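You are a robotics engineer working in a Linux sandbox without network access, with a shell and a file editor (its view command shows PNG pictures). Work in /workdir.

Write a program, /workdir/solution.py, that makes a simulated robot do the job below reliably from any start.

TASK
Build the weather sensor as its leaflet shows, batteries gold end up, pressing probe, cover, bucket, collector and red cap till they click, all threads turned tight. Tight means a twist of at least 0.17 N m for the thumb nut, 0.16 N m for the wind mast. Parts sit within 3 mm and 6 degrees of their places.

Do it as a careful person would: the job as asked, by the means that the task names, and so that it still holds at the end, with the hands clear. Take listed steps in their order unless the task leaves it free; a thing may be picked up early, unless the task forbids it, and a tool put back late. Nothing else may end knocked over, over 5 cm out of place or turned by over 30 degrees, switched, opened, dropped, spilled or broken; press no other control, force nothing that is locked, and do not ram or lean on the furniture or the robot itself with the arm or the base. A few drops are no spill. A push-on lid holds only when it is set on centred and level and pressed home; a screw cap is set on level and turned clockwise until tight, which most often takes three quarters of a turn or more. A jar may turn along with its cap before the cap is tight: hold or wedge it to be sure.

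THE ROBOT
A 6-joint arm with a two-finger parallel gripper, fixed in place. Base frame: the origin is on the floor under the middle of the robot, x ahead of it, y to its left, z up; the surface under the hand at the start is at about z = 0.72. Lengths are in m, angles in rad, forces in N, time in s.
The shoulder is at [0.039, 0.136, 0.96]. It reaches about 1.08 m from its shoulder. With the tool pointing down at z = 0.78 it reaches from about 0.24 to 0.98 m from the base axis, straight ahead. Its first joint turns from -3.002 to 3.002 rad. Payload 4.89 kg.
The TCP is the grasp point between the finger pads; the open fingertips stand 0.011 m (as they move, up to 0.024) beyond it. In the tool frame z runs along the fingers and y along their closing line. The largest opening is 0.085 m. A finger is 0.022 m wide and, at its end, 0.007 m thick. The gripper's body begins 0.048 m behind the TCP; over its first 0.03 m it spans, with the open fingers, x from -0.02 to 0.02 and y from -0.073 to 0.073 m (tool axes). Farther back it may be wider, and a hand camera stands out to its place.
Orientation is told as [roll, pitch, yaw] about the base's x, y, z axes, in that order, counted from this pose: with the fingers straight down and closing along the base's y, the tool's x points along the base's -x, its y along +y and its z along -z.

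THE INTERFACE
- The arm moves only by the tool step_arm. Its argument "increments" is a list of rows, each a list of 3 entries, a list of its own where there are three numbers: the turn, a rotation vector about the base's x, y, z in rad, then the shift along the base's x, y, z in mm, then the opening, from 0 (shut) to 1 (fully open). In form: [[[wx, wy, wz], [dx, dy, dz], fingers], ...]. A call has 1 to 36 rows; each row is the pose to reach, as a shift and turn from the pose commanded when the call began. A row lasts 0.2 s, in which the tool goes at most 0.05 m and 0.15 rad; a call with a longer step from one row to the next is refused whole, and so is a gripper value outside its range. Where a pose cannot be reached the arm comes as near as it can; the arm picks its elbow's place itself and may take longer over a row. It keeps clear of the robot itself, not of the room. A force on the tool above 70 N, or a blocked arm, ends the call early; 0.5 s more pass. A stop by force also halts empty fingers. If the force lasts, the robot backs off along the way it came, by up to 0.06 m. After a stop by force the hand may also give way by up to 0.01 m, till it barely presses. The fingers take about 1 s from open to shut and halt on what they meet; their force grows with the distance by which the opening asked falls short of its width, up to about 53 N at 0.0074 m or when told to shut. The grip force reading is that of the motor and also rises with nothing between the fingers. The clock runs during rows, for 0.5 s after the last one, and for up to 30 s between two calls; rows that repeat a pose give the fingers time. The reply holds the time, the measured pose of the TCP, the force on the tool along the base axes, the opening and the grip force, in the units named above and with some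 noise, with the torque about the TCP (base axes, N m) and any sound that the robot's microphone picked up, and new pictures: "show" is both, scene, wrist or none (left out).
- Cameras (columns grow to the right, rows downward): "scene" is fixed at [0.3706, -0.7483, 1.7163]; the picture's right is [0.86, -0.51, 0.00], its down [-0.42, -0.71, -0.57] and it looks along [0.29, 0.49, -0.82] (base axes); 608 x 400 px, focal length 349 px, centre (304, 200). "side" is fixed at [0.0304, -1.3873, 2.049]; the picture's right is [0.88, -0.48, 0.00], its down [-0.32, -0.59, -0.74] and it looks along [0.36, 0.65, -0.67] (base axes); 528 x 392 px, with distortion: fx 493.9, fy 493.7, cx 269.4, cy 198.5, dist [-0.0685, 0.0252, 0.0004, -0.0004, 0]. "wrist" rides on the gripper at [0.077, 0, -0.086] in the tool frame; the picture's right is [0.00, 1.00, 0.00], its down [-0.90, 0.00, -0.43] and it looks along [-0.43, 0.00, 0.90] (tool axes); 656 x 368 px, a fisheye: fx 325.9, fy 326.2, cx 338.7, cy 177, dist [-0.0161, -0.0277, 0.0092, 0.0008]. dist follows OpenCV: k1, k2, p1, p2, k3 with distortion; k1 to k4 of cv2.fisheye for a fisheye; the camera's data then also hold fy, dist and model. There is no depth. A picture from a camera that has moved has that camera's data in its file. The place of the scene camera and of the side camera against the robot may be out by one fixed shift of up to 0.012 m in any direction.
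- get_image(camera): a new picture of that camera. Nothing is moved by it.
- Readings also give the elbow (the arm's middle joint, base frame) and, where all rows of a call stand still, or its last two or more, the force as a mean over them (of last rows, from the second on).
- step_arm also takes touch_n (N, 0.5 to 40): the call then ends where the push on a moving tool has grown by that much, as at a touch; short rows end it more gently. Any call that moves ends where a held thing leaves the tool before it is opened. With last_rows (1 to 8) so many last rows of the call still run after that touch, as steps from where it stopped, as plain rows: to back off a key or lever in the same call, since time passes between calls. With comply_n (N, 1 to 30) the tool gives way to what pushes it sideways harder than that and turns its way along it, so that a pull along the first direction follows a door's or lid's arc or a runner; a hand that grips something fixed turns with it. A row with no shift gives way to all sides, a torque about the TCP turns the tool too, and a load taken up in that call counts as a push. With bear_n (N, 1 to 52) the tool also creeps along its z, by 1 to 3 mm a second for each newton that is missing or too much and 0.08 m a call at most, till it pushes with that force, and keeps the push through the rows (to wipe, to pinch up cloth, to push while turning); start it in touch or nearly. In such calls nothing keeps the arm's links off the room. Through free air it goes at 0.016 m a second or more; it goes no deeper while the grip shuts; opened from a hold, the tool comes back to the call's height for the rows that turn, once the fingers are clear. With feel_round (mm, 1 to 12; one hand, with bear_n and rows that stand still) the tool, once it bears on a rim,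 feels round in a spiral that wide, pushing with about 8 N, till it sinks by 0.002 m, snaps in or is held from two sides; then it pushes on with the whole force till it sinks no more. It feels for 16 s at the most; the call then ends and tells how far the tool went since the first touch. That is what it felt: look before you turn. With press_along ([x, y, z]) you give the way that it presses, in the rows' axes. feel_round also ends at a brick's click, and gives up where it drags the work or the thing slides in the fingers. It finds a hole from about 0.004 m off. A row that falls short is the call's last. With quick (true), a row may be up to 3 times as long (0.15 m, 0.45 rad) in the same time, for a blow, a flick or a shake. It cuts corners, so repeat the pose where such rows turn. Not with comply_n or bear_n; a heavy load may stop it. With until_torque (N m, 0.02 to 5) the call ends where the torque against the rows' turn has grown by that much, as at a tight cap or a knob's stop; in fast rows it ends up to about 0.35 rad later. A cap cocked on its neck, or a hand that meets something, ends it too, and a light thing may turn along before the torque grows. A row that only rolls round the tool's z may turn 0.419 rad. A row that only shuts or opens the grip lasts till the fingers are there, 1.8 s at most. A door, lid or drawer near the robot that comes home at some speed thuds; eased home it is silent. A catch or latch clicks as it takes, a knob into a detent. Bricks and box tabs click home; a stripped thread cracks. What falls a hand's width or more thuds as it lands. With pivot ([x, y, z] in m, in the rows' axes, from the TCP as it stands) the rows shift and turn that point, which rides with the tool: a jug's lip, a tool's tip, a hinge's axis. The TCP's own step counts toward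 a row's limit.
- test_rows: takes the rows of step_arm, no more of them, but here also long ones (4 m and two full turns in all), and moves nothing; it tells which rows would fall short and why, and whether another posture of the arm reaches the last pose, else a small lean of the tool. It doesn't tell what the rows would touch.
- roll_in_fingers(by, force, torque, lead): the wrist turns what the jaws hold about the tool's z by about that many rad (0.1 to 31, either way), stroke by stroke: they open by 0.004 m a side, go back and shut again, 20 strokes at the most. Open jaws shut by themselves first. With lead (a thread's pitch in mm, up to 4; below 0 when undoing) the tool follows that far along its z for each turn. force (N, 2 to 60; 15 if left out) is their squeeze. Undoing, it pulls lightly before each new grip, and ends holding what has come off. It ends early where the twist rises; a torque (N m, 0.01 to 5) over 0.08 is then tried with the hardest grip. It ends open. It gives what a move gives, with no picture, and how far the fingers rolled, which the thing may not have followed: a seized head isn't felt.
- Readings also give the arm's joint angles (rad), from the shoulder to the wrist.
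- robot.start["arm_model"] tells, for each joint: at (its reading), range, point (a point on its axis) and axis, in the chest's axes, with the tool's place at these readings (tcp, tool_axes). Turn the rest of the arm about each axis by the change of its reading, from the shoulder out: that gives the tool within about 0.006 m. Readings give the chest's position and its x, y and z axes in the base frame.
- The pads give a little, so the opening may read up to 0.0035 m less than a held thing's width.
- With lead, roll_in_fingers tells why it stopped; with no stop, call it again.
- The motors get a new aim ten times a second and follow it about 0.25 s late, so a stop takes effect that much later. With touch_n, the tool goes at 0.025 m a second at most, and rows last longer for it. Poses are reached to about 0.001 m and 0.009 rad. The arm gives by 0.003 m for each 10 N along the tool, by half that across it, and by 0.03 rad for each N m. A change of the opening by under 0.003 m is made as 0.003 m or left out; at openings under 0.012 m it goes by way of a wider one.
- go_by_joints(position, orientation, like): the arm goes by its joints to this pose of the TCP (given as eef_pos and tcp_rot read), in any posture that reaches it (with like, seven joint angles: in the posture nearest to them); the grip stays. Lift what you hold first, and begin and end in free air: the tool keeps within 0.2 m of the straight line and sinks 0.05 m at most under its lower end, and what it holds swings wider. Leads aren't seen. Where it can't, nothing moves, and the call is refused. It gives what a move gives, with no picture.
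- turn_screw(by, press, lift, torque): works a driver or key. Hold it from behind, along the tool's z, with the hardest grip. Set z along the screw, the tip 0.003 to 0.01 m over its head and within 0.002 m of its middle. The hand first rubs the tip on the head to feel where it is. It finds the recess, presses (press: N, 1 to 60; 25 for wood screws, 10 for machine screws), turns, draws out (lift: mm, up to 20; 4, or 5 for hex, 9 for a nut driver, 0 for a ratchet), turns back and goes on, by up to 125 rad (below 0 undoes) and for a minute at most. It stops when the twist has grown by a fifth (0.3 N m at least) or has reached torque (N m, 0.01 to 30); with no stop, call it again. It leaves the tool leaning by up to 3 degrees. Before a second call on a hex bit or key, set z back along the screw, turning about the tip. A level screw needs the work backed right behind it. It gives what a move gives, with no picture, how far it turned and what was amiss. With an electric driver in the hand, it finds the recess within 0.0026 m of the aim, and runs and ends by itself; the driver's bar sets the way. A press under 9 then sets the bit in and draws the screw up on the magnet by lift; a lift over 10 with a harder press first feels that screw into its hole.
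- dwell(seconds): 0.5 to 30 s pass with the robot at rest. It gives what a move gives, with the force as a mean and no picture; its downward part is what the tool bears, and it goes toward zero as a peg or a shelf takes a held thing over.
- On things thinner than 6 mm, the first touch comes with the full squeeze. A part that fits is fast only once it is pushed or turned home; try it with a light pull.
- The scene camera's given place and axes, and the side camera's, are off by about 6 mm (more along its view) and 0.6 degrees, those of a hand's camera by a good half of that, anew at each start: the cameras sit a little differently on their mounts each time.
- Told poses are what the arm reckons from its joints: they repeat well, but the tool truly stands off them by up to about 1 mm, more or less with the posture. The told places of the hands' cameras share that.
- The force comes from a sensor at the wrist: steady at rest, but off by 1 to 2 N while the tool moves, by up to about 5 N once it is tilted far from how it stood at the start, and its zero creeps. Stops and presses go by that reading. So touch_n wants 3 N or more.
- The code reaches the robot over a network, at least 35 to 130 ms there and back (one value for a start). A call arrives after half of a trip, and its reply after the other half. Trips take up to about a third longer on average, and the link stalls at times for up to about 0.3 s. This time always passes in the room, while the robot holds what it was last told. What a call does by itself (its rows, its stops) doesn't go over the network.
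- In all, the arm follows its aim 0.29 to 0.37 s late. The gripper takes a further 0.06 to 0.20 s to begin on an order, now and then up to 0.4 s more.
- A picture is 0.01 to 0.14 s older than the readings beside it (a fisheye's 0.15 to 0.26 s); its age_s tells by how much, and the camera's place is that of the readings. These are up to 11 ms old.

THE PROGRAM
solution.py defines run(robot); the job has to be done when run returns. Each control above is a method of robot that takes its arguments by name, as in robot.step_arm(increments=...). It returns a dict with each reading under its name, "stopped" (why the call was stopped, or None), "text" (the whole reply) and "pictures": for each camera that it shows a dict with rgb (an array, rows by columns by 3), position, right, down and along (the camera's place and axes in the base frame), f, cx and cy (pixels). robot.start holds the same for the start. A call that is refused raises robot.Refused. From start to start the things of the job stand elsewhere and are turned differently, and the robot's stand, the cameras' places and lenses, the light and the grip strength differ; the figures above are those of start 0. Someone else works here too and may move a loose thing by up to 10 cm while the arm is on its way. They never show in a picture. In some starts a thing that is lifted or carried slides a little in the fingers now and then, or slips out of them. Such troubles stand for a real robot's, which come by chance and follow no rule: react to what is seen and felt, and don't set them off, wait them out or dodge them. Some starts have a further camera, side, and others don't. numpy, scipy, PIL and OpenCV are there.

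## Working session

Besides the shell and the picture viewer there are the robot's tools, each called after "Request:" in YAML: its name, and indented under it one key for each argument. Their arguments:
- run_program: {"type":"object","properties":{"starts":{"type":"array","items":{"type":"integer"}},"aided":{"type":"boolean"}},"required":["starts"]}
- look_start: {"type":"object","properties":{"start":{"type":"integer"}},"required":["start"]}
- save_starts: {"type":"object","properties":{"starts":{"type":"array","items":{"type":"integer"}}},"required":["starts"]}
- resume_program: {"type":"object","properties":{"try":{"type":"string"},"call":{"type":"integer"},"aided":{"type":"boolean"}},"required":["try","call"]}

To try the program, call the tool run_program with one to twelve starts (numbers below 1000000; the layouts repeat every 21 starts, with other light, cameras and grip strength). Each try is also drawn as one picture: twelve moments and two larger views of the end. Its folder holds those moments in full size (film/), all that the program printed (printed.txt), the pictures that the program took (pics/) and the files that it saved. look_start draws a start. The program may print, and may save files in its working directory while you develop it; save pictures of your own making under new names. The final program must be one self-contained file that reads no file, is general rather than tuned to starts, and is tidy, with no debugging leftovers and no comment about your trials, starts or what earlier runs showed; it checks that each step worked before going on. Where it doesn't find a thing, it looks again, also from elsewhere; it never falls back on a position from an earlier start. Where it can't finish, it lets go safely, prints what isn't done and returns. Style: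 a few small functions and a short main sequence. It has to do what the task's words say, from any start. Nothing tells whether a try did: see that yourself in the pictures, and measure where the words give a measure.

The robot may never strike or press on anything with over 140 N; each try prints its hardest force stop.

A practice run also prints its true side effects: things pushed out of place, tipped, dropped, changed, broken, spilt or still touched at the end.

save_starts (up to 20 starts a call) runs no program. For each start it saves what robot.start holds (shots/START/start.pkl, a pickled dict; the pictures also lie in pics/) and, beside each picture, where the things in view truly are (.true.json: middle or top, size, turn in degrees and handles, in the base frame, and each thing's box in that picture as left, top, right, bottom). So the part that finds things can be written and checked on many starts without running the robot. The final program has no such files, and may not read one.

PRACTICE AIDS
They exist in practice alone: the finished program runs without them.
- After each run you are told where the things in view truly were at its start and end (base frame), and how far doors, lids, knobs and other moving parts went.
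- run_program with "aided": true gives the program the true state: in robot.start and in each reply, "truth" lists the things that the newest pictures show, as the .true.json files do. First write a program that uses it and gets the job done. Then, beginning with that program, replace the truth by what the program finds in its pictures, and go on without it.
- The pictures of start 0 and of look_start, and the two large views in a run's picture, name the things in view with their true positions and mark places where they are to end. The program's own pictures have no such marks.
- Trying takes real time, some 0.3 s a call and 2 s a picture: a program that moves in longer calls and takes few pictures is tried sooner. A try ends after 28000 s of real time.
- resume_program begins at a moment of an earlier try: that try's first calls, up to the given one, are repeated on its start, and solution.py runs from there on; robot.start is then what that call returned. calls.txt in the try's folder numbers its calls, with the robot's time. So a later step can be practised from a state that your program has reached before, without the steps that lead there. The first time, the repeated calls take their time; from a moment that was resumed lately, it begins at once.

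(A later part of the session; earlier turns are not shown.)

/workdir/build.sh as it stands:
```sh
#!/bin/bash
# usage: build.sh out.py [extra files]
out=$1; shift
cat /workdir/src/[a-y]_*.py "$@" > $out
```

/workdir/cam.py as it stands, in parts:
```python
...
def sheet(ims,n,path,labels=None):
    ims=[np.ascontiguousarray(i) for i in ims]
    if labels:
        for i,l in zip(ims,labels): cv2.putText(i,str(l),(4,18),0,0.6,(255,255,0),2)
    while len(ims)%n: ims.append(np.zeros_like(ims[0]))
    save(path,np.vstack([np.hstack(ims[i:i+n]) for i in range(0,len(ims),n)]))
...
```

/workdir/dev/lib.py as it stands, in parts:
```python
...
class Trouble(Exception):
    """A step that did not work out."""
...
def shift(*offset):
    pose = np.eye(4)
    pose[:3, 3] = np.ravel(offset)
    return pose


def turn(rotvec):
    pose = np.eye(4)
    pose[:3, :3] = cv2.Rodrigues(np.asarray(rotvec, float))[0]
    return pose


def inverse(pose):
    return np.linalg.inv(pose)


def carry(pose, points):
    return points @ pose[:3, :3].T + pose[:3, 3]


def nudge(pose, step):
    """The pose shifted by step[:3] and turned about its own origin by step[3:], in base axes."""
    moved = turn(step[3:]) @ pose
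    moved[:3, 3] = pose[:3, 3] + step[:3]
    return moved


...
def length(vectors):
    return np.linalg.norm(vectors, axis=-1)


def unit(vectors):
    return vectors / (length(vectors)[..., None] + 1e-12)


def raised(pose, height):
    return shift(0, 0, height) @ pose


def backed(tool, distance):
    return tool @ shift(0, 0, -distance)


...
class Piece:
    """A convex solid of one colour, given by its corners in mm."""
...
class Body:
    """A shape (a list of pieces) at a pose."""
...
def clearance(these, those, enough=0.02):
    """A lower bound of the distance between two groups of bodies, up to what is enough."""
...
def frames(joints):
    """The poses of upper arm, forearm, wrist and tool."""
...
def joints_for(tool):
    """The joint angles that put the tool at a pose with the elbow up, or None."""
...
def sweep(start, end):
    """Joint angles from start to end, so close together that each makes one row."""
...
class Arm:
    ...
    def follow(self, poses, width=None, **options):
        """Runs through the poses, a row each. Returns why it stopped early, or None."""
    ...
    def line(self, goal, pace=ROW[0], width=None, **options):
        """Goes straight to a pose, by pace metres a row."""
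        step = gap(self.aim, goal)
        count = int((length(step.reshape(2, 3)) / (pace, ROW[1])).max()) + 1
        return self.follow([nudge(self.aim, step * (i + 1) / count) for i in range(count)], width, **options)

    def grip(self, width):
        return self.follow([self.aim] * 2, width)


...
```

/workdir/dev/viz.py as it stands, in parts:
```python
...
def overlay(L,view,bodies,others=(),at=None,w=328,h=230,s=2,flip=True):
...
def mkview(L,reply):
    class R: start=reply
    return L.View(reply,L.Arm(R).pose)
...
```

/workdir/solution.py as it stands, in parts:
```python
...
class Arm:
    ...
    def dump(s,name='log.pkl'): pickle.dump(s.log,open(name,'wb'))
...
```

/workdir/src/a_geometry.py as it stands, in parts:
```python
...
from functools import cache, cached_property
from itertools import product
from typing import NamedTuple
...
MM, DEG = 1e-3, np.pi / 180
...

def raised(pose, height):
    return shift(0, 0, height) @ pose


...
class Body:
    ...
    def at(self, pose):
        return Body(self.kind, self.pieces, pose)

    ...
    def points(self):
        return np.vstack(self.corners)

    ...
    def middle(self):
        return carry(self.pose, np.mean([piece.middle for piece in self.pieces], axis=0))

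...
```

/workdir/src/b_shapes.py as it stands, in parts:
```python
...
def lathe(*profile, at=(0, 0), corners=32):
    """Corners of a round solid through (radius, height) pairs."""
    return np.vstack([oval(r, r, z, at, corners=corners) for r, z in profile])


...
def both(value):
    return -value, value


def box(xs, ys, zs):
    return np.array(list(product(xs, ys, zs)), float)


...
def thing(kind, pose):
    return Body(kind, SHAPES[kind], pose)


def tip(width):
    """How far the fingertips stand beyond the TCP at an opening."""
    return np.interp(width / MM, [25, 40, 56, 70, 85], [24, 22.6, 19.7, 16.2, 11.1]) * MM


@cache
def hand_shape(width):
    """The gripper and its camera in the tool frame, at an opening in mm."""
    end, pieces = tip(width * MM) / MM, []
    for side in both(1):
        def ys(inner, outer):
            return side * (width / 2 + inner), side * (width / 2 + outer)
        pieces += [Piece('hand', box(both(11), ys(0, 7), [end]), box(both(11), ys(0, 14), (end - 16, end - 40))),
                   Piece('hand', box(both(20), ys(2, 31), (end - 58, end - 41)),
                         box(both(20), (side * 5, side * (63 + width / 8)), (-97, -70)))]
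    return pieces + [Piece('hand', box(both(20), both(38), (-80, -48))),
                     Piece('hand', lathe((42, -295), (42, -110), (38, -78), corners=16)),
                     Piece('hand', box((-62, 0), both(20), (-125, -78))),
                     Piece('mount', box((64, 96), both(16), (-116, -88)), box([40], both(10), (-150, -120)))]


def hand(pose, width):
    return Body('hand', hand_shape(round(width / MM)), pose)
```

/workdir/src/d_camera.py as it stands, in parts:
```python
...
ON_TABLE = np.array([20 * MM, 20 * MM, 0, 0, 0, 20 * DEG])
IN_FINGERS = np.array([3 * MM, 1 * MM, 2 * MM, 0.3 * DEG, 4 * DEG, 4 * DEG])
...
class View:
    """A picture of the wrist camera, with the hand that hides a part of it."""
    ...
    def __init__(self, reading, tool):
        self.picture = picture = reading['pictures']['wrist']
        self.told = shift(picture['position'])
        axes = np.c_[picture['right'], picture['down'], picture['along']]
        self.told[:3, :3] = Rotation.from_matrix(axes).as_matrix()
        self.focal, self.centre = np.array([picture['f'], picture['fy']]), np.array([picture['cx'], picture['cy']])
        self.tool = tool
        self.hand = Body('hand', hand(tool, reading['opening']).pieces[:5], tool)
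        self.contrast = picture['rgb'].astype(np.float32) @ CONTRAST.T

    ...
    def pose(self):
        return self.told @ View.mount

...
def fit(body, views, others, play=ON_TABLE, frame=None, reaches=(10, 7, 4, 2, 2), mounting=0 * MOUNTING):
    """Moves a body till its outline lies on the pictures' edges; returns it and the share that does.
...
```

View /workdir/v/a.png

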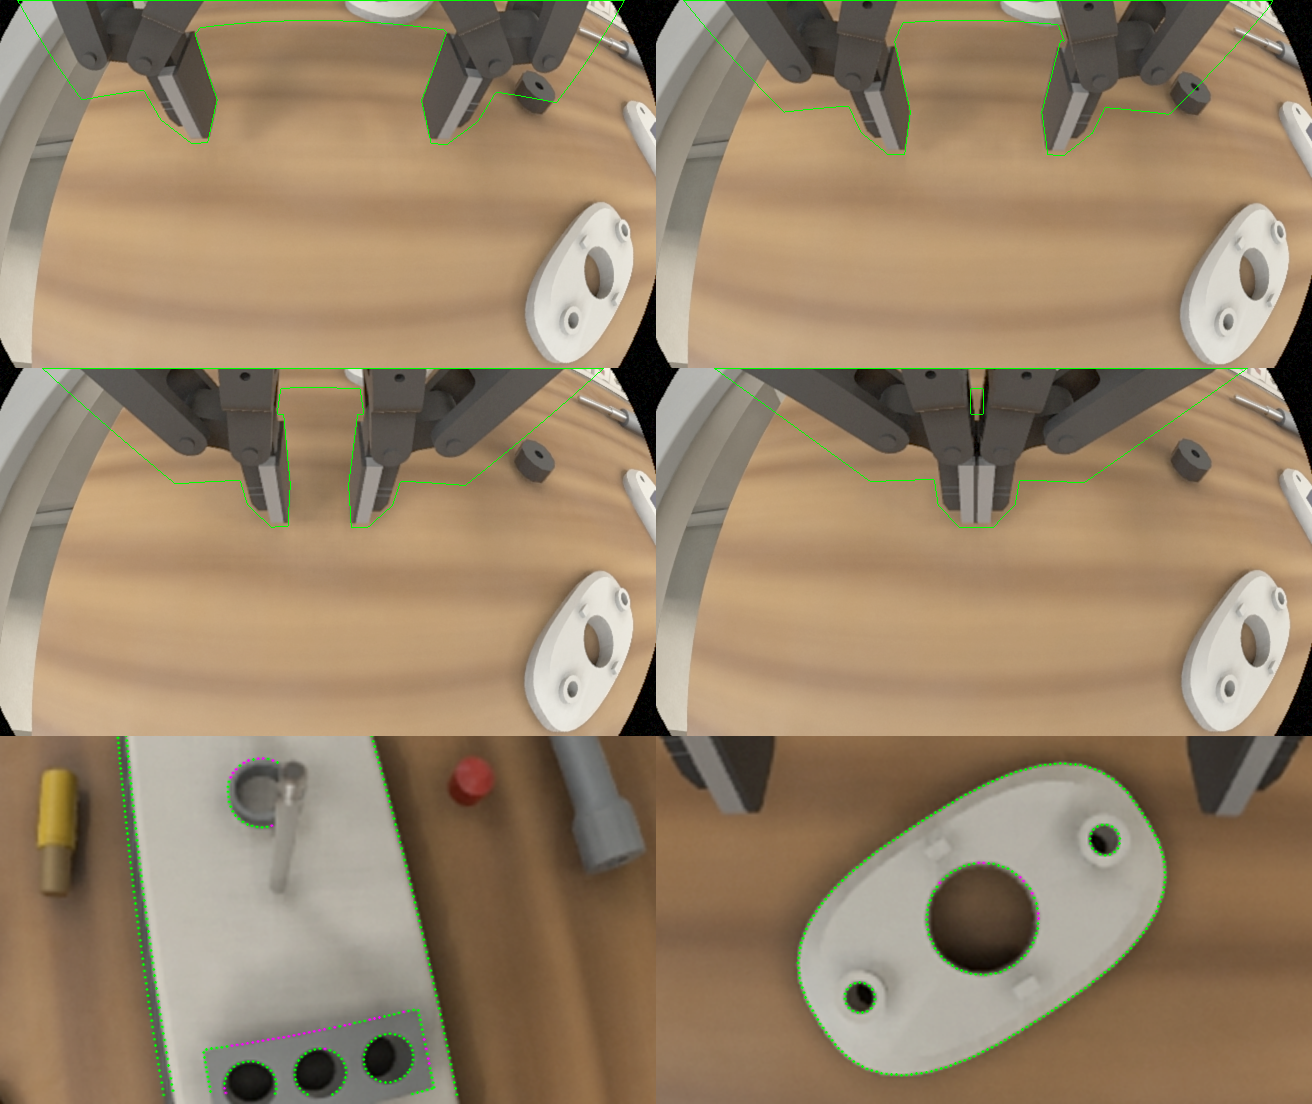

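```bash
cd /workdir && python - <<'E'
s=open('src/b_shapes.py').read()
old=s[s.index('@cache\ndef hand_shape'):]
new='''@cache
def hand_shape(width):
    """The gripper in the tool frame at an opening in mm: fingers, links, body and camera."""
    def ys(side, inner, outer):
        return side * (width / 2 + inner), side * (width / 2 + outer)

    end = tip(width * MM) / MM
    return [*[Piece('hand', box(both(11), ys(side, 0, 7), [end]),
                    box(both(11), ys(side, 0, 14), (end - 16, end - 40))) for side in both(1)],
            *[Piece('hand', box(both(20), ys(side, 2, 31), (end - 58, end - 43)),
                    box(both(20), (side * 5, side * (63 + width / 8)), (-97, -70))) for side in both(1)],
            Piece('hand', box(both(20), both(38), (-80, -48))),
            Piece('hand', lathe((42, -295), (42, -110), (38, -78), corners=16)),
            Piece('hand', box((-62, 0), both(20), (-125, -78))),
            Piece('hand', box((64, 96), both(16), (-116, -88)), box([40], both(10), (-150, -120)))]


def hand(tool, width, pieces=slice(None)):
    return Body('hand', hand_shape(round(width / MM))[pieces], tool)
'''
open('src/b_shapes.py','w').write(s.replace(old,new))
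s=open('src/d_camera.py').read()
s=s.replace("Body('hand', hand(tool, reading['opening']).pieces[:5], tool)","hand(tool, reading['opening'], slice(5))")
open('src/d_camera.py','w').write(s)
E
cat > src/f_plan.py <<'E'


# ---------------------------------------------------------------- planning moves and grasps

class Hold(NamedTuple):
    """A place to pinch an upright part (mm), and the ways (degrees) that the jaws may face there."""
    height: float
    width: float
    yaws: tuple = tuple(range(0, 360, 15))
    out: float = 0.0
    mounts: bool = True


class Grasp(NamedTuple):
    tool: np.ndarray
    width: float
    opening: float
    mounts: bool


ACROSS, LENGTHWISE = (0, 180), (90, 270)
HOLDS = {
    'probe': [Hold(27, 15.6)], 'plate': [Hold(9, 56.2, ACROSS)], 'roof': [Hold(9, 56.2, ACROSS)],
    'nut': [Hold(11, 24.6)], 'battery': [Hold(41, 14)], 'cover': [Hold(40, 73.4, LENGTHWISE)],
    'bucket': [Hold(20, 21, ACROSS), Hold(15, 52, LENGTHWISE, mounts=False)],
    'collector': [Hold(80, 3, out=41.5), Hold(80, 3, out=-41.5)], 'guard': [Hold(20, 12)],
    'mast': [Hold(149, 11), Hold(70, 22, mounts=False)],
    'vane': [Hold(20, 21.8, ACROSS)], 'rotor': [Hold(37, 21.2)], 'cap': [Hold(11, 17.6)],
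}
LEANS = (0, -15, 15, -30, 30, -40, 40, -45, 45, -52, 52, -58, 58)


class Cell:
    """The arm, what is known to stand around it, and what it holds (posed in the tool frame)."""

    def __init__(self, robot):
        self.arm = Arm(robot)
        self.level = 0.72
        self.things = [thing('stand', np.eye(4))]
        self.held = None
        self.bare = np.empty((0, 2))

    def one(self, kind):
        return next(body for body in self.things if body.kind == kind)

    def others(self, body):
        return [other for other in self.things if other is not body]

    def swap(self, old, new):
        self.things = self.others(old) + [new]
        return new


def robot_at(joints, width):
    """The fingers, and the rest of the robot."""
    *links, tool = frames(joints)
    rest = [Body('arm', pieces, pose) for pieces, pose in zip(LINKS, links)]
    return [hand(tool, width, slice(2))], [hand(tool, width, slice(2, None)), *rest]


def room_at(cell, tool, width, obstacles, part=None):
    """The room that the robot has at a pose where the fingers may touch the table and a part."""
    joints = joints_for(tool)
    if joints is None:
        return -1.0
    fingers, rest = robot_at(joints, width)
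    table = thing('table', shift(0, 0, cell.level))
    return min(clearance(fingers, obstacles), clearance(rest, [*obstacles, table] + ([part] if part else [])))


def route(cell, goal):
    """Tool poses, a row apart, that lead to the goal through free air."""
    obstacles = [*cell.things, thing('table', shift(0, 0, cell.level))]
    width = cell.arm.width if cell.held else max(cell.arm.width, cell.arm.asked)

    @cache
    def room(joints):
        fingers, rest = robot_at(joints, width)
        load = [cell.held.at(fingers[0].pose @ cell.held.pose)] if cell.held else []
        return clearance(fingers + rest + load, obstacles, 0.025)

    def is_free(start, end, share):
        needed = share * min(room(start), room(end))
        way = np.linspace(start, end, 2 * len(sweep(start, end)) + 1)[1:-1]
        return all(room(tuple(joints)) >= needed for joints in way)

    def exits(joints):
        tool = frames(joints)[3]
        inward = unit((SHOULDER - tool[:3, 3]) * (1, 1, 0))
        ways = [joints_for(shift(up * Z + back * inward) @ tool) for up, back in
                ((0.04, 0), (0.1, 0), (0.06, 0.06), (0.16, 0.03), (0.16, 0.14), (0.27, 0.1), (0.3, 0.25))]
        ways += [(joints[0], 0, 1.5, 1.5, np.pi / 2, joints[5])]
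        return [joints] + [tuple(way) for way in ways if way is not None and room(tuple(way)) > 0.02]

    def span(way):
        return sum(abs(np.diff(way, axis=0) * (5, 4, 3, 2, 2, 1)).max(1) + 0.01 * length(np.diff(way, axis=0)))

    if joints_for(goal) is None:
        raise Trouble('a place is out of reach')
    start, end = joints_for(cell.arm.aim), tuple(joints_for(goal))
    start = tuple(cell.arm.joints if start is None else start)
    ways = sorted(((start, a, b, end) for a in exits(start) for b in exits(end)), key=span)
    for share, way in product((0.85, 0.4), ways):
        legs = [(a, b) for a, b in zip(way, way[1:]) if a != b]
        if all(is_free(a, b, share) for a, b in legs):
            return [frames(joints)[3] for a, b in legs for joints in sweep(a, b) + [b]]
    raise Trouble('no free way for the arm')


def standoff(part, tool):
    """How far back the hand waits so that it is clear of the part and sees it."""
    return max(0.05, 0.04 - carry(inverse(tool), part.points)[:, 2].min())


def pinches(cell, part):
    """All tool poses that pinch a part with level jaws, with their holds."""
    for hold in HOLDS[part.kind]:
        for yaw in hold.yaws:
            place = part.pose @ turn(yaw * DEG * Z) @ shift(0, hold.out * MM, hold.height * MM)
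            if abs(place[2, 1]) < 0.2:
                place = shift(place[:3, 3]) @ turn(np.arctan2(-place[0, 1], place[1, 1]) * Z)
                for lean in np.array(LEANS) * DEG:
                    lowest = place[2, 3] - (8 * np.cos(lean) + 11 * abs(np.sin(lean))) * MM
                    tool = backed(place @ turn(lean * Y) @ DOWN, tip(hold.width * MM) - 8 * MM)
                    yield raised(tool, max(0, cell.level + 1.2 * MM - lowest)), hold


def grasps(cell, part, obstacles, slant=180):
    """The grasps that the arm can make on a part, at most slant degrees off its axis; best first."""
    def awkwardness(option):
        tool, _ = option
        joints = joints_for(tool)
        return 6 * np.arccos(min(1, -tool[2, 2])) + 0.25 * abs(joints[5]) + 5 * max(0, 0.4 - joints[2])

    options = sorted((option for option in pinches(cell, part) if joints_for(option[0]) is not None
                      and -option[0][:3, 2] @ part.pose[:3, 2] >= np.cos(slant * DEG)), key=awkwardness)
    for (slack, margin), (tool, hold) in product(((20 * MM, 5 * MM), (8 * MM, 1.5 * MM)), options):
        opening = min(hold.width * MM + slack, FULL_OPENING)
        if all(room_at(cell, backed(tool, back), opening, obstacles, part) > margin
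               for back in np.linspace(0, standoff(part, tool), 3)):
            yield Grasp(tool, hold.width * MM, opening, hold.mounts)
E
cat > dev/e4.py <<'E'


import pickle, time
LOG=[]
STD={'t','eef_pos','tcp_rot','wrist_force','mean force','wrist_torque','opening','grip_force','joint angles','elbow',"joints allow a turn about the tool's z of",'chest position','chest axes'}
def show(pose): return f"({pose[0,3]*1e3:.1f},{pose[1,3]*1e3:.1f},{pose[2,3]*1e3:.1f}) {np.round(Rotation.from_matrix(pose[:3,:3]).as_euler('ZYX',degrees=True),2)}"
def mmdeg(g): return np.round(g*[1e3,1e3,1e3,1/DEG,1/DEG,1/DEG],2).tolist()
def rep(cell,tag):
    l=cell.arm.reading
    print(f"  {tag}: t={l['t']} z={l['eef_pos'][2]*1e3-720:.1f} err={mmdeg(gap(cell.arm.aim,cell.arm.pose))} F={l['wrist_force']} T={l['wrist_torque']} w={l['opening']} g={l['grip_force']}",[x[:230] for x in l['text'].split('\n') if x.split(':')[0] not in STD])
def flat(x,y,yaw=0): return shift(x*MM,y*MM,.72)@turn(yaw*DEG*Z)
def lying(x,y,yaw,h,pitch=0): return flat(x,y,yaw)@shift(0,0,h*MM)@turn((90+pitch)*DEG*Y)
def world0(cell):
    T=[('bracket',flat(755.2,-200.4,-90.03)),('plate',flat(691.7,215.2,-57.1)),('plate',flat(583,-95,-7)),('plate',flat(598,89,-80)),('plate',flat(531,234,-78)),('plate',flat(905,293,-33)),
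     ('roof',flat(778.8,63.4,-153.8)),('battery',flat(585.3,-8)),('battery',flat(576,-188)),('battery',flat(624,-525)),('probe',lying(671.8,-28.4,-96.5,7.8)),('nut',flat(619.6,-170.3)),('nut',flat(801,222)),
     ('bucket',flat(535.2,-374.2,-117.95)@shift(0,0,.0105)@turn(-90*DEG*X)),('cover',flat(600.5,-446.6,-108.86)@shift(0,0,.0168)@turn(-90*DEG*X)@shift(0,0,.0562)@turn(np.pi*X)),
     ('vane',flat(556.8,-572.3,-86.6)),('guard',flat(654,-627.9)),('rotor',flat(765.9,-621.5,-2.3)),('collector',flat(767.7,-484)),('cap',flat(850.5,-62.3)),('mast',lying(906.1,-115.9,88.9,15,1.8)),
     ('block',flat(645,-274,90)),('leaflet',flat(950,-200,-90))]
    cell.things+= [thing(k,p) for k,p in T]
    View.mount=nudge(np.eye(4),np.array([1.37*MM,-.86*MM,-2.58*MM,-.14*DEG,-.07*DEG,-.15*DEG]))
def travel(cell,goal,width=None):
    if width is not None: cell.arm.asked=width
    why=cell.arm.follow(route(cell,goal))
    if why: rep(cell,'travel'); raise Trouble(why)
def look(cell,tag=''):
    cell.arm.follow([cell.arm.aim],show='wrist'); v=View(cell.arm.reading,cell.arm.pose)
    LOG.append(dict(tag=tag,reply=cell.arm.reading,things=[(b.kind,b.pose) for b in cell.things],held=cell.held and (cell.held.kind,cell.held.pose)))
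    return v
def pick(cell,part,grasp,tag=''):
    arm=cell.arm; d=standoff(part,grasp.tool)
    travel(cell,backed(grasp.tool,d),grasp.opening); v=look(cell,'see '+part.kind); rep(cell,'hover')
    new,q=fit(part,[v],cell.others(part)); print('fit',part.kind,round(q,2),mmdeg(gap(part.pose,new.pose)))
    tool=new.pose@inverse(part.pose)@grasp.tool; part=cell.swap(part,new)
    arm.line(backed(tool,.02)); arm.line(tool,.005,touch_n=6); rep(cell,'down')
    arm.grip(0); rep(cell,'shut')
    cell.held=part.at(inverse(arm.pose)@part.pose); cell.things=cell.others(part); print('held',show(cell.held.pose))
    arm.line(backed(tool,.04),.02); rep(cell,'lift')
    inhand(cell,look(cell,'held '+part.kind))
def inhand(cell,v):
    b=cell.held.at(v.tool@cell.held.pose); new,q=fit(b,[v],cell.things,IN_FINGERS,v.tool)
    print('inhand',round(q,2),mmdeg(gap(cell.held.pose,inverse(v.tool)@new.pose))); return new.at(inverse(v.tool)@new.pose)
def standup(cell,part,spots):
    for g in grasps(cell,part,cell.others(part),46):
        for spot,yaw in product(spots,range(0,360,15)):
            dest=flat(*spot,yaw); tool=dest@inverse(part.pose)@g.tool
            j=joints_for(tool)
            if j is not None and abs(j[4]-np.pi/2)<.6 and j[3]>2 and all(room_at(cell,t,g.opening,cell.others(part),part.at(dest))>.006 for t in (tool,raised(tool,.03),backed(tool,.06))): break
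        else: continue
        break
    pick(cell,part,g); arm=cell.arm
    tool=dest@inverse(cell.held.pose)
    travel(cell,raised(tool,.03)); inhand(cell,look(cell,'upright '+part.kind))
    arm.line(raised(tool,.006),.01); arm.line(raised(tool,-.004),.002,touch_n=3); rep(cell,'set'); print('foot',show(arm.pose@cell.held.pose))
    body=cell.held.at(dest); arm.grip(g.opening); cell.held=None; cell.things.append(body)
    arm.line(backed(arm.aim,.06),.02); v=look(cell,'stood '+part.kind)
    new,q=fit(body,[v],cell.others(body)); print('stood',round(q,2),mmdeg(gap(body.pose,new.pose)))
    return cell.swap(body,new)
def seatpose(cell,u,v,z,yaw): return cell.one('bracket').pose@shift(u*MM,v*MM,z*MM)@turn(yaw*DEG*Z)
def bring(cell,part,place,mouth,yaws):
    arm=cell.arm
    for g in grasps(cell,part,cell.others(part),3):
        if not g.mounts: continue
        rel=inverse(part.pose)@g.tool
        opts=[(round(room_at(cell,raised(seatpose(cell,*place,y)@rel,.006),g.width+.008,cell.others(part)),3),y) for y in yaws]
        opts=[(-r+.001*abs(joints_for(seatpose(cell,*place,y)@rel)[5]),y) for r,y in opts if r>.001]
        if opts: yaw=min(opts)[1]; break
    pick(cell,part,g)
    up=(mouth-place[2])*MM
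    travel(cell,raised(seatpose(cell,*place,yaw),up+.02)@inverse(cell.held.pose)); v=look(cell,'over '+part.kind); rep(cell,'over')
    held=inhand(cell,v); b=cell.one('bracket'); new,q=fit(b,[v],cell.others(b)+[held.at(v.tool@held.pose)],reaches=(5,3,2,2)); print('bracket',round(q,2),mmdeg(gap(b.pose,new.pose))); cell.swap(b,new)
    h=cell.held.pose.copy(); h[1,3]=round(h[1,3]/.0415)*.0415
    cell.held=cell.held.at(h)
    seat=seatpose(cell,*place,yaw); goal=seat@inverse(cell.held.pose)
    arm.line(raised(goal,up+.003),.01); rep(cell,'mouth')
    return goal,seat,g
def letgo(cell,seat,g,back=.06,slack=.008):
    arm=cell.arm; arm.grip(g.width+slack); rep(cell,'open'); body=cell.held.at(seat); cell.held=None; cell.things.append(body)
    arm.line(raised(arm.aim,back),.02); v=look(cell,'on '+body.kind)
    new,q=fit(body,[v],cell.others(body),ON_TABLE+[0,0,.005,0,0,0],reaches=(6,4,2,2)); print('seated',round(q,2),mmdeg(gap(body.pose,new.pose)))
ANY=range(0,360,15)
def kind(cell,k): return [b for b in cell.things if b.kind==k and b.pose[2,3]<.745]
def foot(cell,goal): print('   foot off',mmdeg(gap(goal,cell.arm.pose)))
def run(robot):
    cell=Cell(robot); world0(cell)
    try: main(cell)
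    finally: pickle.dump(LOG,open('log.pkl','wb'))
E
cat > dev/m4.py <<'E'
def main(cell):
    arm=cell.arm
    probe=standup(cell,cell.one('probe'),[(700,90),(690,40)])
    goal,seat,g=bring(cell,probe,(-135,0,40),48,ANY)
    arm.line(raised(goal,-.003),.002,touch_n=5); rep(cell,'touch'); foot(cell,goal)
    arm.line(raised(goal,-.02),.002,touch_n=40); rep(cell,'press'); foot(cell,goal)
    letgo(cell,seat,g,.1)
    for k in range(2):
        goal,seat,g=bring(cell,kind(cell,'plate')[0],(-135,0,40+15*k),142,(0,180))
        arm.line(raised(goal,-.003 if k else .005),.004,touch_n=5); rep(cell,'touch'); foot(cell,goal)
        if arm.pose[2,3]-goal[2,3]>.01: return
        letgo(cell,seat,g,.12)
E
./build.sh solution.py dev/e4.py dev/m4.py
cat > dev/fake.py <<'E'
"""A kinematic stand-in for the robot, for dry runs."""
import pickle,numpy as np,copy
class Fake:
    class Refused(Exception): pass
    def __init__(s,L,start=0):
        s.L=L; s.start=pickle.load(open(f'/workdir/shots/{start}/start.pkl','rb')); s.r=copy.deepcopy(s.start); s.aim=L.Arm(s).pose; s.n=0; s.rows=0
        p=s.start['pictures']['wrist']; T=L.shift(p['position']); T[:3,:3]=np.c_[p['right'],p['down'],p['along']]; s.cam=L.inverse(s.aim)@T
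    def step_arm(s,increments,**k):
        L=s.L; s.n+=1; s.rows+=len(increments); prev=s.aim
        for w,d,g in increments:
            p=L.nudge(s.aim,np.r_[np.array(d)*1e-3,w]); e=L.gap(prev,p); prev=p
            assert np.linalg.norm(e[:3])<=.05 and np.linalg.norm(e[3:])<=.15,e
        s.aim=p; r=s.r=copy.deepcopy(s.r); r['eef_pos']=p[:3,3].tolist(); r['tcp_rot']=L.Rotation.from_matrix((p@L.DOWN)[:3,:3]).as_euler('xyz').tolist(); r['opening']=g*.0853; r['text']=''; r['t']+=.2*len(increments)+.6
        q=L.joints_for(p)
        if q is None: print('FAKE: out of reach')
        else: r['joint angles']=np.insert(q,2,0).tolist()
        T=p@s.cam; r['pictures']['wrist'].update(position=T[:3,3],right=T[:3,0],down=T[:3,1],along=T[:3,2]); r['pictures']['wrist']['rgb']*=0
        return r
E
cd dev && time python -c "
import sys; sys.path.insert(0,'/workdir')
import solution as L, fake
f=fake.Fake(L); L.run(f); print(f.n,f.rows)" | cut -c1-150
```

```text
Traceback (most recent call last):
  File "<string>", line 4, in <module>
    f=fake.Fake(L); L.run(f); print(f.n,f.rows)
                    ~~~~~^^^
  File "/workdir/solution.py", line 738, in run
    try: main(cell)
         ~~~~^^^^^^
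  File "/workdir/solution.py", line 742, in main
    probe=standup(cell,cell.one('probe'),[(700,90),(690,40)])
  File "/workdir/solution.py", line 703, in standup
    pick(cell,part,g); arm=cell.arm
                   ^
UnboundLocalError: cannot access local variable 'g' where it is not associated with a value

real	0m0.585s
user	0m0.622s
sys	0m0.066s
```

```bash
cd /workdir && cat >> src/f_plan.py <<'E'


def mounting_grasps(cell, part, obstacles, seats):
    """Grasps from straight above with which the part can go on to one of its seats, and that seat."""
    for grasp in grasps(cell, part, obstacles, slant=5):
        tools = [seat @ inverse(part.pose) @ grasp.tool for seat in seats] if grasp.mounts else []
        scores = [min(room_at(cell, raised(tool, 6 * MM), grasp.width + 8 * MM, obstacles), 12 * MM) for tool in tools]
        fitting = [(room - 1 * MM * abs(joints_for(raised(tool, 6 * MM))[5]), number)
                   for number, (room, tool) in enumerate(zip(scores, tools)) if room > 1 * MM]
        if fitting:
            yield grasp, seats[max(fitting)[1]]


def roomy_spots(cell, part, obstacles):
    """Places on the table, well within reach, that have the most room around them."""
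    spots, margins = cell.bare[:, :2], cell.bare[:, 2]
    for body in obstacles:
        footprint = cv2.convexHull(body.points[:, :2].astype(np.float32))
        margins = np.minimum(margins, [-cv2.pointPolygonTest(footprint, spot, True) for spot in spots.tolist()])
    scores = (np.minimum(margins, 0.12) - 0.03 * length(spots - part.middle[:2])
              - 0.5 * np.maximum(abs(length(spots - SHOULDER[:2]) - 0.62) - 0.18, 0))
    scores[margins < 0.04] = -np.inf
    for _ in range(12):
        if np.isfinite(scores.max()):
            spot = spots[np.argmax(scores)]
            scores[length(spots - spot) < 0.06] = -np.inf
            yield spot


def set_downs(cell, part, grasp, obstacles, spots, upright):
    """The part as it could be set down from a grasp, either upright or as it lies now."""
    attitude = part.at(shift(0, 0, cell.level)) if upright else part
    attitude = shift(*-attitude.middle[:2], 0) @ attitude.pose
    relative, start = inverse(part.pose) @ grasp.tool, joints_for(grasp.tool)
    for spot in spots:
        poses = [shift(*spot, 0) @ turn(yaw * DEG * Z) @ attitude for yaw in range(0, 360, 20)]
        reached = [(pose, joints) for pose in poses if (joints := joints_for(pose @ relative)) is not None]
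        for pose, _ in sorted(reached, key=lambda option: length(option[1] - start)):
            placed, tool = part.at(pose), pose @ relative
            ways = (tool, raised(tool, 0.03), backed(tool, standoff(placed, tool)))
            if (clearance([placed], obstacles) > 0.015 and cell.is_on_table(placed)
                    and all(room_at(cell, way, grasp.opening, obstacles, placed) > 6 * MM for way in ways)):
                yield placed


def regrasp_plan(cell, part, seats):
    """A grasp, and a place to set the part down at from where it is easier to mount; or None."""
    obstacles = cell.others(part)
    spots = list(roomy_spots(cell, part, obstacles))
    for upright in (True, False):
        for grasp in islice(grasps(cell, part, obstacles, 59 if upright else 180), 8):
            for placed in islice(set_downs(cell, part, grasp, obstacles, spots, upright), 40):
                if any(mounting_grasps(cell, placed, obstacles, seats) if upright
                       else grasps(cell, placed, obstacles, 46)):
                    return grasp, placed
    return None
E
python - <<'E'
s=open('src/f_plan.py').read()
s=s.replace("self.bare = np.empty((0, 2))","self.edge = None")
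s=s.replace('''        self.things = self.others(old) + [new]
        return new
''','''        self.things = self.others(old) + [new]
        return new

    def is_on_table(self, body):
        return depth_within(self.edge, body.points[:, :2]).min() > 0.01
''')
s=s.replace('''    spots, margins = cell.bare[:, :2], cell.bare[:, 2]
    for body in obstacles:
        footprint = cv2.convexHull(body.points[:, :2].astype(np.float32))
        margins = np.minimum(margins, [-cv2.pointPolygonTest(footprint, spot, True) for spot in spots.tolist()])
''','''    spots = np.mgrid[0:1:0.02, -0.9:0.9:0.02].reshape(2, -1).T
    margins = np.min([0.05 + depth_within(cell.edge, spots)]
                     + [-depth_within(body.points[:, :2], spots) for body in obstacles], axis=0)
''').replace("scores[margins < 0.04] = -np.inf","scores[(margins < 0.04) | (depth_within(cell.edge, spots) < 0.04)] = -np.inf")
open('src/f_plan.py','w').write(s)
s=open('src/a_geometry.py').read()
s=s.replace("from itertools import product","from itertools import islice, product")
s=s.replace('''def raised(pose''','''def depth_within(corners, spots):
    """How far spots of the plane lie within the convex hull of some corners (below 0: outside)."""
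    hull = cv2.convexHull(np.float32(corners))
    return np.array([cv2.pointPolygonTest(hull, spot, True) for spot in spots.tolist()])


def raised(pose''')
open('src/a_geometry.py','w').write(s)
s=open('dev/e4.py').read()
a=s.index('def standup'); b=s.index("    pick(cell,part,g); arm=cell.arm")
s=s[:a]+'''def regrasp(cell,part,seats):
    g,placed=regrasp_plan(cell,part,seats); dest=placed.pose; print('regrasp',show(g.tool@DOWN),'->',show(dest))
'''+s[b:]
a=s.index('def bring'); b=s.index("    pick(cell,part,g)\n    up=")
s=s[:a]+'''def bring(cell,part,place,mouth,yaws):
    arm=cell.arm; seats=[seatpose(cell,*place,y) for y in yaws]
    for _ in range(4):
        found=next(mounting_grasps(cell,part,cell.others(part),seats),None)
        if found: break
        part=regrasp(cell,part,seats)
    g=found[0]; yaw=[y for y,s in zip(yaws,seats) if s is found[1]][0]; print('grasp',part.kind,show(g.tool@DOWN),'seat yaw',yaw)
'''+s[b:]
s=s.replace("    cell.things+= [thing","    cell.edge=np.array([(.5,-.8),(1.15,-.8),(1.15,.42),(.5,.42)])\n    cell.things+= [thing")
open('dev/e4.py','w').write(s)
s=open('dev/m4.py').read()
s=s.replace("    probe=standup(cell,cell.one('probe'),[(700,90),(690,40)])\n","").replace("bring(cell,probe,","bring(cell,cell.one('probe'),")
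open('dev/m4.py','w').write(s)
E
./build.sh solution.py dev/e4.py dev/m4.py; cd dev && time python -c "
import sys; sys.path.insert(0,'/workdir')
import solution as L, fake
f=fake.Fake(L); L.run(f); print(f.n,f.rows)" | grep -v '^  ' | cut -c1-190
```

```text
regrasp (668.7,-55.2,745.2) [-96.5   0.    0. ] -> (603.2,385.4,727.8) [-56.5  90.    0. ]
fit probe 0.0 [0.0, 0.0, 0.0, 0.0, 0.0, 0.0]
held (27.0,0.0,17.4) [  0. -90.   0.]
inhand 0.0 [0.0, 0.0, 0.0, 0.0, -0.0, -0.0]
inhand 0.0 [-0.0, 0.0, 0.0, -0.0, -0.0, -0.0]
foot (603.2,385.4,723.8) [-56.5  90.    0. ]
stood 0.0 [0.0, 0.0, 0.0, 0.0, 0.0, 0.0]
regrasp (623.7,354.3,746.7) [-56.5  40.    0. ] -> (620.0,360.0,720.0) [-60.   0.   0.]
fit probe 0.0 [0.0, 0.0, 0.0, 0.0, 0.0, 0.0]
held (16.4,0.0,38.4) [ 180.  -50. -180.]
inhand 0.0 [0.0, 0.0, 0.0, -0.0, 0.0, -0.0]
inhand 0.0 [-0.0, -0.0, 0.0, 0.0, 0.0, 0.0]
foot (620.0,360.0,716.0) [-60.   0.   0.]
stood 0.0 [0.0, 0.0, 0.0, 0.0, 0.0, 0.0]
grasp probe (620.0,360.0,763.0) [15.  0.  0.] seat yaw 285
fit probe 0.0 [0.0, 0.0, 0.0, 0.0, 0.0, 0.0]
held (-0.0,0.0,43.0) [-105.    0. -180.]
inhand 0.0 [0.0, 0.0, 0.0, -0.0, 0.0, 0.0]
inhand 0.0 [-0.0, 0.0, 0.0, 0.0, 0.0, -0.0]
bracket 0.0 [0.0, 0.0, 0.0, 0.0, 0.0, 0.0]
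seated 0.0 [0.0, 0.0, 0.0, 0.0, 0.0, 0.0]
grasp plate (691.7,215.2,740.9) [-57.1   0.    0. ] seat yaw 0
fit plate 0.0 [0.0, 0.0, 0.0, 0.0, 0.0, 0.0]
held (-0.0,0.0,20.9) [-180.    0. -180.]
inhand 0.0 [0.0, 0.0, 0.0, 0.0, -0.0, 0.0]
inhand 0.0 [-0.0, 0.0, 0.0, 0.0, 0.0, -0.0]
bracket 0.0 [0.0, 0.0, 0.0, 0.0, 0.0, 0.0]
seated 0.0 [0.0, 0.0, 0.0, 0.0, 0.0, 0.0]
grasp plate (583.0,-95.0,740.9) [-7.  0.  0.] seat yaw 0
fit plate 0.0 [0.0, 0.0, 0.0, 0.0, 0.0, 0.0]
held (-0.0,-0.0,20.9) [-180.    0. -180.]
inhand 0.0 [0.0, -0.0, 0.0, -0.0, 0.0, 0.0]
inhand 0.0 [-0.0, -0.0, 0.0, 0.0, -0.0, -0.0]
bracket 0.0 [0.0, 0.0, 0.0, 0.0, 0.0, 0.0]
seated 0.0 [0.0, 0.0, 0.0, 0.0, 0.0, 0.0]
71 349/workdir/solution.py:776: UserWarning: Gimbal lock detected. Setting third angle to zero since it is not possible to uniquely determine all angles.
  part=regrasp(cell,part,seats)
/workdir/solution.py:762: UserWarning: Gimbal lock detected. Setting third angle to zero since it is not possible to uniquely determine all angles.
  pick(cell,part,g); arm=cell.arm

real	0m2.474s
user	0m2.471s
sys	0m0.189s
```

Request:
run_program:
  starts: [0]

```text
start 0: the program ran to its end; ended at 132 s after 71 calls; force stops 0; side effects: none; picture: runs/007_start0/film.png
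truly, at the start (base frame, m): sensor bracket middle [0.755, -0.2, 0.791], turned -90.0 degrees; shield plate middle [0.583, -0.095, 0.728], turned -7.0 degrees; shield plate middle [0.598, 0.089, 0.728], turned -80.0 degrees; shield plate middle [0.531, 0.234, 0.728], turned -78.0 degrees; shield plate middle [0.905, 0.293, 0.728], turned -33.0 degrees; shield plate middle [0.692, 0.215, 0.728], turned -57.0 degrees; solar roof middle [0.779, 0.063, 0.727], turned -154.0 degrees; green battery middle [0.585, -0.008, 0.745], turned 168.0 degrees; green battery middle [0.576, -0.188, 0.745], turned 149.0 degrees; green battery middle [0.624, -0.525, 0.745], turned 175.0 degrees; wind vane middle [0.557, -0.579, 0.733], turned -87.0 degrees; cup rotor middle [0.778, -0.621, 0.742], turned 1.0 degrees; leaf guard middle [0.654, -0.627, 0.733], turned 81.0 degrees; temperature probe middle [0.669, -0.055, 0.728], turned -97.0 degrees; thumb nut middle [0.801, 0.222, 0.728], turned 90.0 degrees; thumb nut middle [0.619, -0.17, 0.728], turned -131.0 degrees
truly, at the end (base frame, m): sensor bracket middle [0.755, -0.2, 0.791], turned -90.0 degrees; shield plate middle [0.756, -0.065, 0.783], turned -90.0 degrees; shield plate middle [0.598, 0.089, 0.728], turned -80.0 degrees; shield plate middle [0.531, 0.234, 0.728], turned -78.0 degrees; shield plate middle [0.905, 0.293, 0.728], turned -33.0 degrees; shield plate middle [0.755, -0.065, 0.768], turned -90.0 degrees; solar roof middle [0.779, 0.063, 0.727], turned -154.0 degrees; green battery middle [0.585, -0.008, 0.745], turned 168.0 degrees; green battery middle [0.576, -0.188, 0.745], turned 149.0 degrees; green battery middle [0.624, -0.525, 0.745], turned 175.0 degrees; wind vane middle [0.557, -0.579, 0.733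], turned -87.0 degrees; cup rotor middle [0.778, -0.621, 0.742], turned 1.0 degrees; leaf guard middle [0.654, -0.627, 0.733], turned 81.0 degrees; temperature probe middle [0.755, -0.065, 0.787], turned -16.0 degrees; thumb nut middle [0.801, 0.222, 0.728], turned 90.0 degrees; thumb nut middle [0.619, -0.17, 0.728], turned -131.0 degrees
, -0.01, 0.01] w=0.056 g=51.4 []
held (-0.7,-0.0,20.9) [ 1.7965e+02 -1.2000e-01  1.7989e+02]
  lift: t=86.7 z=60.9 err=[0.4, 0.08, 0.05, -0.03, -0.16, -0.35] F=[0.4, -0.3, -0.4] T=[0.02, 0.07, -0.02] w=0.056 g=51.5 []
inhand 0.86 [0.29, 0.38, -0.02, -0.03, 0.03, -0.06]
  over: t=92.3 z=183.0 err=[-0.03, 0.59, 0.1, -0.0, -0.23, -0.04] F=[-0.3, 0.0, -0.1] T=[-0.01, -0.04, 0.0] w=0.056 g=51.7 []
inhand 0.87 [0.22, 0.57, -0.41, -0.01, 0.01, -0.04]
bracket 0.84 [-0.39, -0.29, 0.0, 0.0, 0.0, -0.03]
  mouth: t=93.6 z=166.0 err=[-0.39, 0.07, 0.1, 0.11, -0.23, -0.01] F=[-0.5, -0.3, -0.4] T=[0.03, -0.08, 0.01] w=0.056 g=51.5 []
  touch: t=99.3 z=65.7 err=[0.21, 0.17, -0.2, -0.0, -0.23, -0.01] F=[0.4, -0.7, 0.0] T=[0.08, 0.06, 0.01] w=0.056 g=51.8 []
   foot off [0.21, 0.17, 4.8, -0.0, -0.23, -0.01]
  open: t=100.7 z=65.7 err=[0.21, 0.17, -0.2, -0.0, -0.23, -0.01] F=[-0.1, -0.6, 0.0] T=[0.07, -0.01, 0.0] w=0.0644 g=0.0 []
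seated 0.69 [0.31, 0.54, 0.46, 0.0, 0.0, -0.07]
grasp plate (583.0,-95.0,740.9) [-7.  0.  0.] seat yaw 0
  hover: t=108.6 z=71.1 err=[0.2, 0.7, 0.25, 0.31, 0.19, -0.22] F=[-0.4, -1.1, -0.1] T=[0.15, -0.05, 0.01] w=0.0763 g=0.1 []
fit plate 0.85 [0.25, 0.11, 0.0, 0.0, 0.0, 0.08]
  down: t=111.3 z=20.8 err=[0.05, 0.39, -0.05, 0.26, 0.2, -0.3] F=[0.3, 0.1, 0.0] T=[-0.03, 0.07, 0.0] w=0.0763 g=0.0 []
  shut: t=113.0 z=21.0 err=[0.05, 0.49, 0.15, 0.31, 0.19, -0.3] F=[0.1, 0.2, 0.2] T=[-0.02, 0.07, 0.01] w=0.056 g=51.5 []
held (-0.1,-0.6,21.0) [179.7    0.23 179.71]
  lift: t=114.4 z=61.1 err=[0.05, 0.49, 0.25, 0.31, 0.19, -0.3] F=[-0.1, 0.0, -0.6] T=[-0.02, -0.01, -0.02] w=0.056 g=51.4 []
inhand 0.88 [0.15, 0.79, 0.34, 0.06, -0.07, -0.04]
  over: t=120.2 z=182.4 err=[0.08, 0.17, -0.6, 0.06, -0.11, 0.06] F=[0.0, -0.1, -0.4] T=[-0.01, 0.02, 0.0] w=0.056 g=51.3 []
inhand 0.85 [0.49, 1.1, -0.18, -0.01, 0.1, 0.07]
bracket 0.84 [-0.05, 0.26, 0.0, 0.0, 0.0, 0.03]
  mouth: t=121.5 z=165.7 err=[0.09, 0.2, -0.3, 0.06, -0.11, 0.03] F=[-0.3, -0.5, 0.0] T=[0.05, -0.02, -0.01] w=0.056 g=50.8 []
  touch: t=127.3 z=75.8 err=[0.0, 0.0, 0.0, 0.0, 0.0, 0.0] F=[0.1, -0.1, 0.3] T=[0.01, 0.0, 0.0] w=0.056 g=50.9 ["stopped in row 24: the force on the tool changed by as much as was asked; the commanded pose now lies on the row's line, as far along as the tool got"]
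   foot off [0.79, 0.0, -0.2, 0.06, -0.11, 0.03]
  open: t=128.6 z=75.8 err=[0.0, 0.0, 0.0, 0.0, 0.0, 0.0] F=[-0.1, -0.3, -0.2] T=[0.04, -0.01, 0.0] w=0.0644 g=0.0 []
seated 0.81 [0.74, 0.25, -0.04, 0.0, 0.0, -0.04]
```

```bash
cd /workdir && head -52 runs/007_start0/printed.txt | cut -c1-260; cat > dev/showlog.py <<'E'
import sys,pickle; sys.path[:0]=['/workdir','/workdir/dev']
import lib as L, cam as K, viz, numpy as np, cv2
from lib import *
log=pickle.load(open(sys.argv[1]+'/log.pkl','rb'))
View.mount=nudge(np.eye(4),np.array([1.37*MM,-.86*MM,-2.58*MM,-.14*DEG,-.07*DEG,-.15*DEG]))
sel=[int(a) for a in sys.argv[2:]] or range(len(log))
ims=[];lab=[]
for i in sel:
    e=log[i]; v=viz.mkview(L,e['reply']); T=[thing(k,p) for k,p in e['things'] if k not in('stand','leaflet','block')]
    if e['held']: T=[thing(e['held'][0],v.tool@e['held'][1])]+T
    ims.append(viz.overlay(L,v,T,at=carry(v.tool,np.array([0,0,.055])),w=300,h=250,s=1.5 if len(sel)>9 else 2)); lab.append(f"{i} {e['tag']}")
K.sheet(ims,4 if len(sel)>9 else 3,'/workdir/v/a.png',lab)
E
./build.sh dev/lib.py; python dev/showlog.py runs/007_start0
```

```text
solution.py:776: UserWarning: Gimbal lock detected. Setting third angle to zero since it is not possible to uniquely determine all angles.
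  part=regrasp(cell,part,seats)
regrasp (668.7,-55.2,745.2) [-96.5   0.    0. ] -> (603.2,385.4,727.8) [-56.5  90.    0. ]
  hover: t=5.5 z=75.4 err=[-0.34, 0.13, 0.2, 0.11, -0.01, 0.13] F=[0.0, 0.0, -0.2] T=[-0.02, 0.03, 0.0] w=0.0232 g=0.1 []
fit probe 0.73 [0.88, -0.09, 0.0, 0.0, 0.0, -1.03]
  down: t=8.2 z=25.0 err=[-0.04, -0.04, -0.2, 0.11, -0.01, 0.12] F=[0.0, -0.1, -0.4] T=[-0.01, 0.0, 0.01] w=0.0232 g=0.1 []
  shut: t=10.0 z=25.0 err=[-0.04, -0.04, -0.2, 0.11, -0.01, 0.12] F=[0.0, -0.1, -0.3] T=[-0.01, -0.02, 0.0] w=0.0159 g=52.6 []
held (27.0,0.1,17.3) [-180.    -89.89 -179.88]
  lift: t=11.3 z=65.5 err=[0.06, -0.14, 0.3, 0.1, -0.13, 0.12] F=[0.2, 0.4, -0.9] T=[-0.05, 0.04, -0.02] w=0.0159 g=52.6 []
inhand 0.6 [1.09, 0.52, -0.78, -0.01, 0.24, 0.3]
inhand 0.59 [0.66, 0.41, -0.48, -0.02, 0.23, -0.4]
  set: t=20.4 z=25.2 err=[0.0, 0.0, 0.0, 0.0, 0.0, 0.0] F=[-0.1, 0.3, 0.0] T=[-0.04, -0.03, 0.01] w=0.0159 g=52.3 ["stopped in row 6: the force on the tool changed by as much as was asked; the commanded pose now lies on the row's line, as far along as the tool
foot (603.0,385.8,727.9) [-56.44  89.83   0.12]
stood 0.81 [2.1, 1.92, 0.0, -0.0, -0.0, 0.08]
regrasp (625.9,356.3,746.7) [-56.42  40.    -0.  ] -> (620.0,360.0,720.0) [-60.   0.   0.]
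  hover: t=27.6 z=65.0 err=[0.33, -0.31, 0.04, 0.12, -0.19, 0.03] F=[-0.4, -0.4, 0.9] T=[-0.07, -0.06, -0.09] w=0.036 g=0.0 []
fit probe 0.81 [-0.33, 0.45, 0.0, 0.0, -0.0, 0.17]
  down: t=30.3 z=26.3 err=[-0.25, -0.1, -0.36, 0.19, -0.09, -0.22] F=[-1.1, -0.8, -0.3] T=[0.07, -0.06, -0.15] w=0.036 g=0.2 []
  shut: t=32.3 z=26.3 err=[-0.15, 0.0, -0.36, 0.09, -0.15, 0.29] F=[-0.2, -0.8, 0.4] T=[0.03, -0.01, -0.09] w=0.0159 g=53.1 []
held (16.6,0.3,38.1) [-179.73  -50.01 -179.91]
  lift: t=33.6 z=56.8 err=[0.56, -0.12, -0.5, 0.21, -0.12, 0.37] F=[-1.4, -1.1, 0.1] T=[0.03, -0.11, -0.19] w=0.0159 g=52.8 []
inhand 0.78 [0.11, 0.16, -0.9, -0.01, 0.59, -0.77]
inhand 0.33 [-0.66, 0.49, 0.18, -0.02, -0.36, 0.26]
  set: t=43.8 z=36.9 err=[0.0, 0.0, 0.0, 0.0, 0.0, 0.0] F=[1.7, 0.5, 0.5] T=[-0.1, 0.12, -0.21] w=0.0159 g=53.2 ["stopped in row 6: the force on the tool changed by as much as was asked; the commanded pose now lies on the row's line, as far along as the tool g
foot (620.4,359.4,719.7) [-5.993e+01 -1.000e-02 -4.000e-02]
stood 0.54 [0.8, -0.19, 0.0, 0.0, 0.0, 3.52]
grasp probe (620.8,359.8,763.0) [18.52  0.    0.  ] seat yaw 285
  hover: t=53.1 z=93.9 err=[-0.4, -0.11, -0.1, 0.07, 0.14, -0.13] F=[-0.1, -0.4, 0.0] T=[0.05, -0.02, 0.0] w=0.0351 g=0.0 []
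fit probe 0.64 [-0.85, -0.05, 0.0, 0.0, 0.0, 7.51]
  down: t=55.8 z=42.9 err=[-0.15, 0.44, -0.1, 0.1, 0.05, -0.14] F=[-0.4, -0.2, -0.5] T=[-0.01, -0.07, 0.01] w=0.0351 g=0.0 []
  shut: t=57.8 z=42.8 err=[-0.15, 0.44, -0.2, 0.1, 0.05, -0.14] F=[-0.2, 0.0, 0.0] T=[-0.04, -0.03, 0.02] w=0.0159 g=52.5 []
held (0.1,-0.5,42.8) [-1.0514e+02  1.1000e-01  1.7997e+02]
  lift: t=59.1 z=83.1 err=[-0.15, 0.34, 0.1, 0.1, 0.05, -0.14] F=[-0.2, 0.2, -0.6] T=[-0.04, -0.03, -0.01] w=0.0159 g=52.4 []
inhand 0.71 [0.36, 0.38, -0.16, -0.02, 0.32, -0.01]
  over: t=66.1 z=111.1 err=[-0.33, 0.46, 0.3, 0.11, -0.0, 0.16] F=[-0.3, 0.4, 0.3] T=[-0.09, -0.03, -0.01] w=0.0159 g=52.6 []
inhand 0.46 [0.64, 0.95, 0.53, -0.05, 0.3, -0.07]
bracket 0.91 [0.28, 0.01, 0.0, 0.0, 0.0, 0.0]
  mouth: t=67.4 z=93.8 err=[0.34, 0.55, 0.0, 0.11, 0.11, 0.15] F=[0.0, 0.3, 0.1] T=[-0.06, 0.0, 0.01] w=0.0159 g=52.8 []
  touch: t=68.7 z=92.1 err=[0.0, 0.0, 0.0, 0.0, 0.0, 0.0] F=[-0.9, -0.6, -0.1] T=[0.04, -0.02, -0.01] w=0.0159 g=52.7 ["stopped in row 3: the force on the tool changed by as much as was asked; the commanded pose now lies on the row's line, as far along as the 
   foot off [-0.26, 0.25, 9.3, 0.11, 0.11, 0.15]
  press: t=72.4 z=79.9 err=[-0.26, 0.05, 17.1, -0.0, -0.11, -0.36] F=[-12.8, 3.2, 37.4] T=[0.1, 0.29, -0.01] w=0.0159 g=52.7 ['heard: snap']
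   foot off [-0.26, 0.05, -2.9, -0.0, -0.11, -0.36]
  open: t=74.6 z=80.0 err=[-0.26, 0.05, 17.2, 0.11, -0.0, -0.36] F=[-0.3, 0.0, 0.5] T=[0.0, -0.06, 0.01] w=0.0244 g=0.0 []
seated 0.5 [-0.09, 0.69, 1.69, 0.0, 0.0, -1.39]
grasp plate (691.7,215.2,740.9) [-57.1   0.    0. ] seat yaw 0
  hover: t=80.7 z=71.3 err=[0.0, 0.6, 0.45, -0.03, -0.16, -0.42] F=[0.1, -0.1, -0.2] T=[0.0, -0.01, -0.02] w=0.076 g=0.0 []
fit plate 0.86 [0.3, -0.08, 0.0, 0.0, 0.0, -0.08]
  down: t=83.4 z=20.6 err=[-0.3, 0.58, -0.25, -0.03, -0.16, -0.35] F=[0.3, -0.4, 0.6] T=[0.05, 0.06, 0.01] w=0.076 g=0.1 []
  shut: t=85.4 z=20.9 err=[-0.4, 0.58, 0.05, -0.03, -0.16, -0.35] F=[-0.1, 0.1, 0.6] T=[-0.02, -0.01, 0.01] w=0.056 g=51.4 []
held (-0.7,-0.0,20.9) [ 1.7965e+02 -1.2000e-01  1.7989e+02]
  lift: t=86.7 z=60.9 err=[0.4, 0.08, 0.05, -0.03, -0.16, -0.35] F=[0.4, -0.3, -0.4] T=[0.02, 0.07, -0.02] w=0.056 g=51.5 []
inhand 0.86 [0.29, 0.38, -0.02, -0.03, 0.03, -0.06]
```

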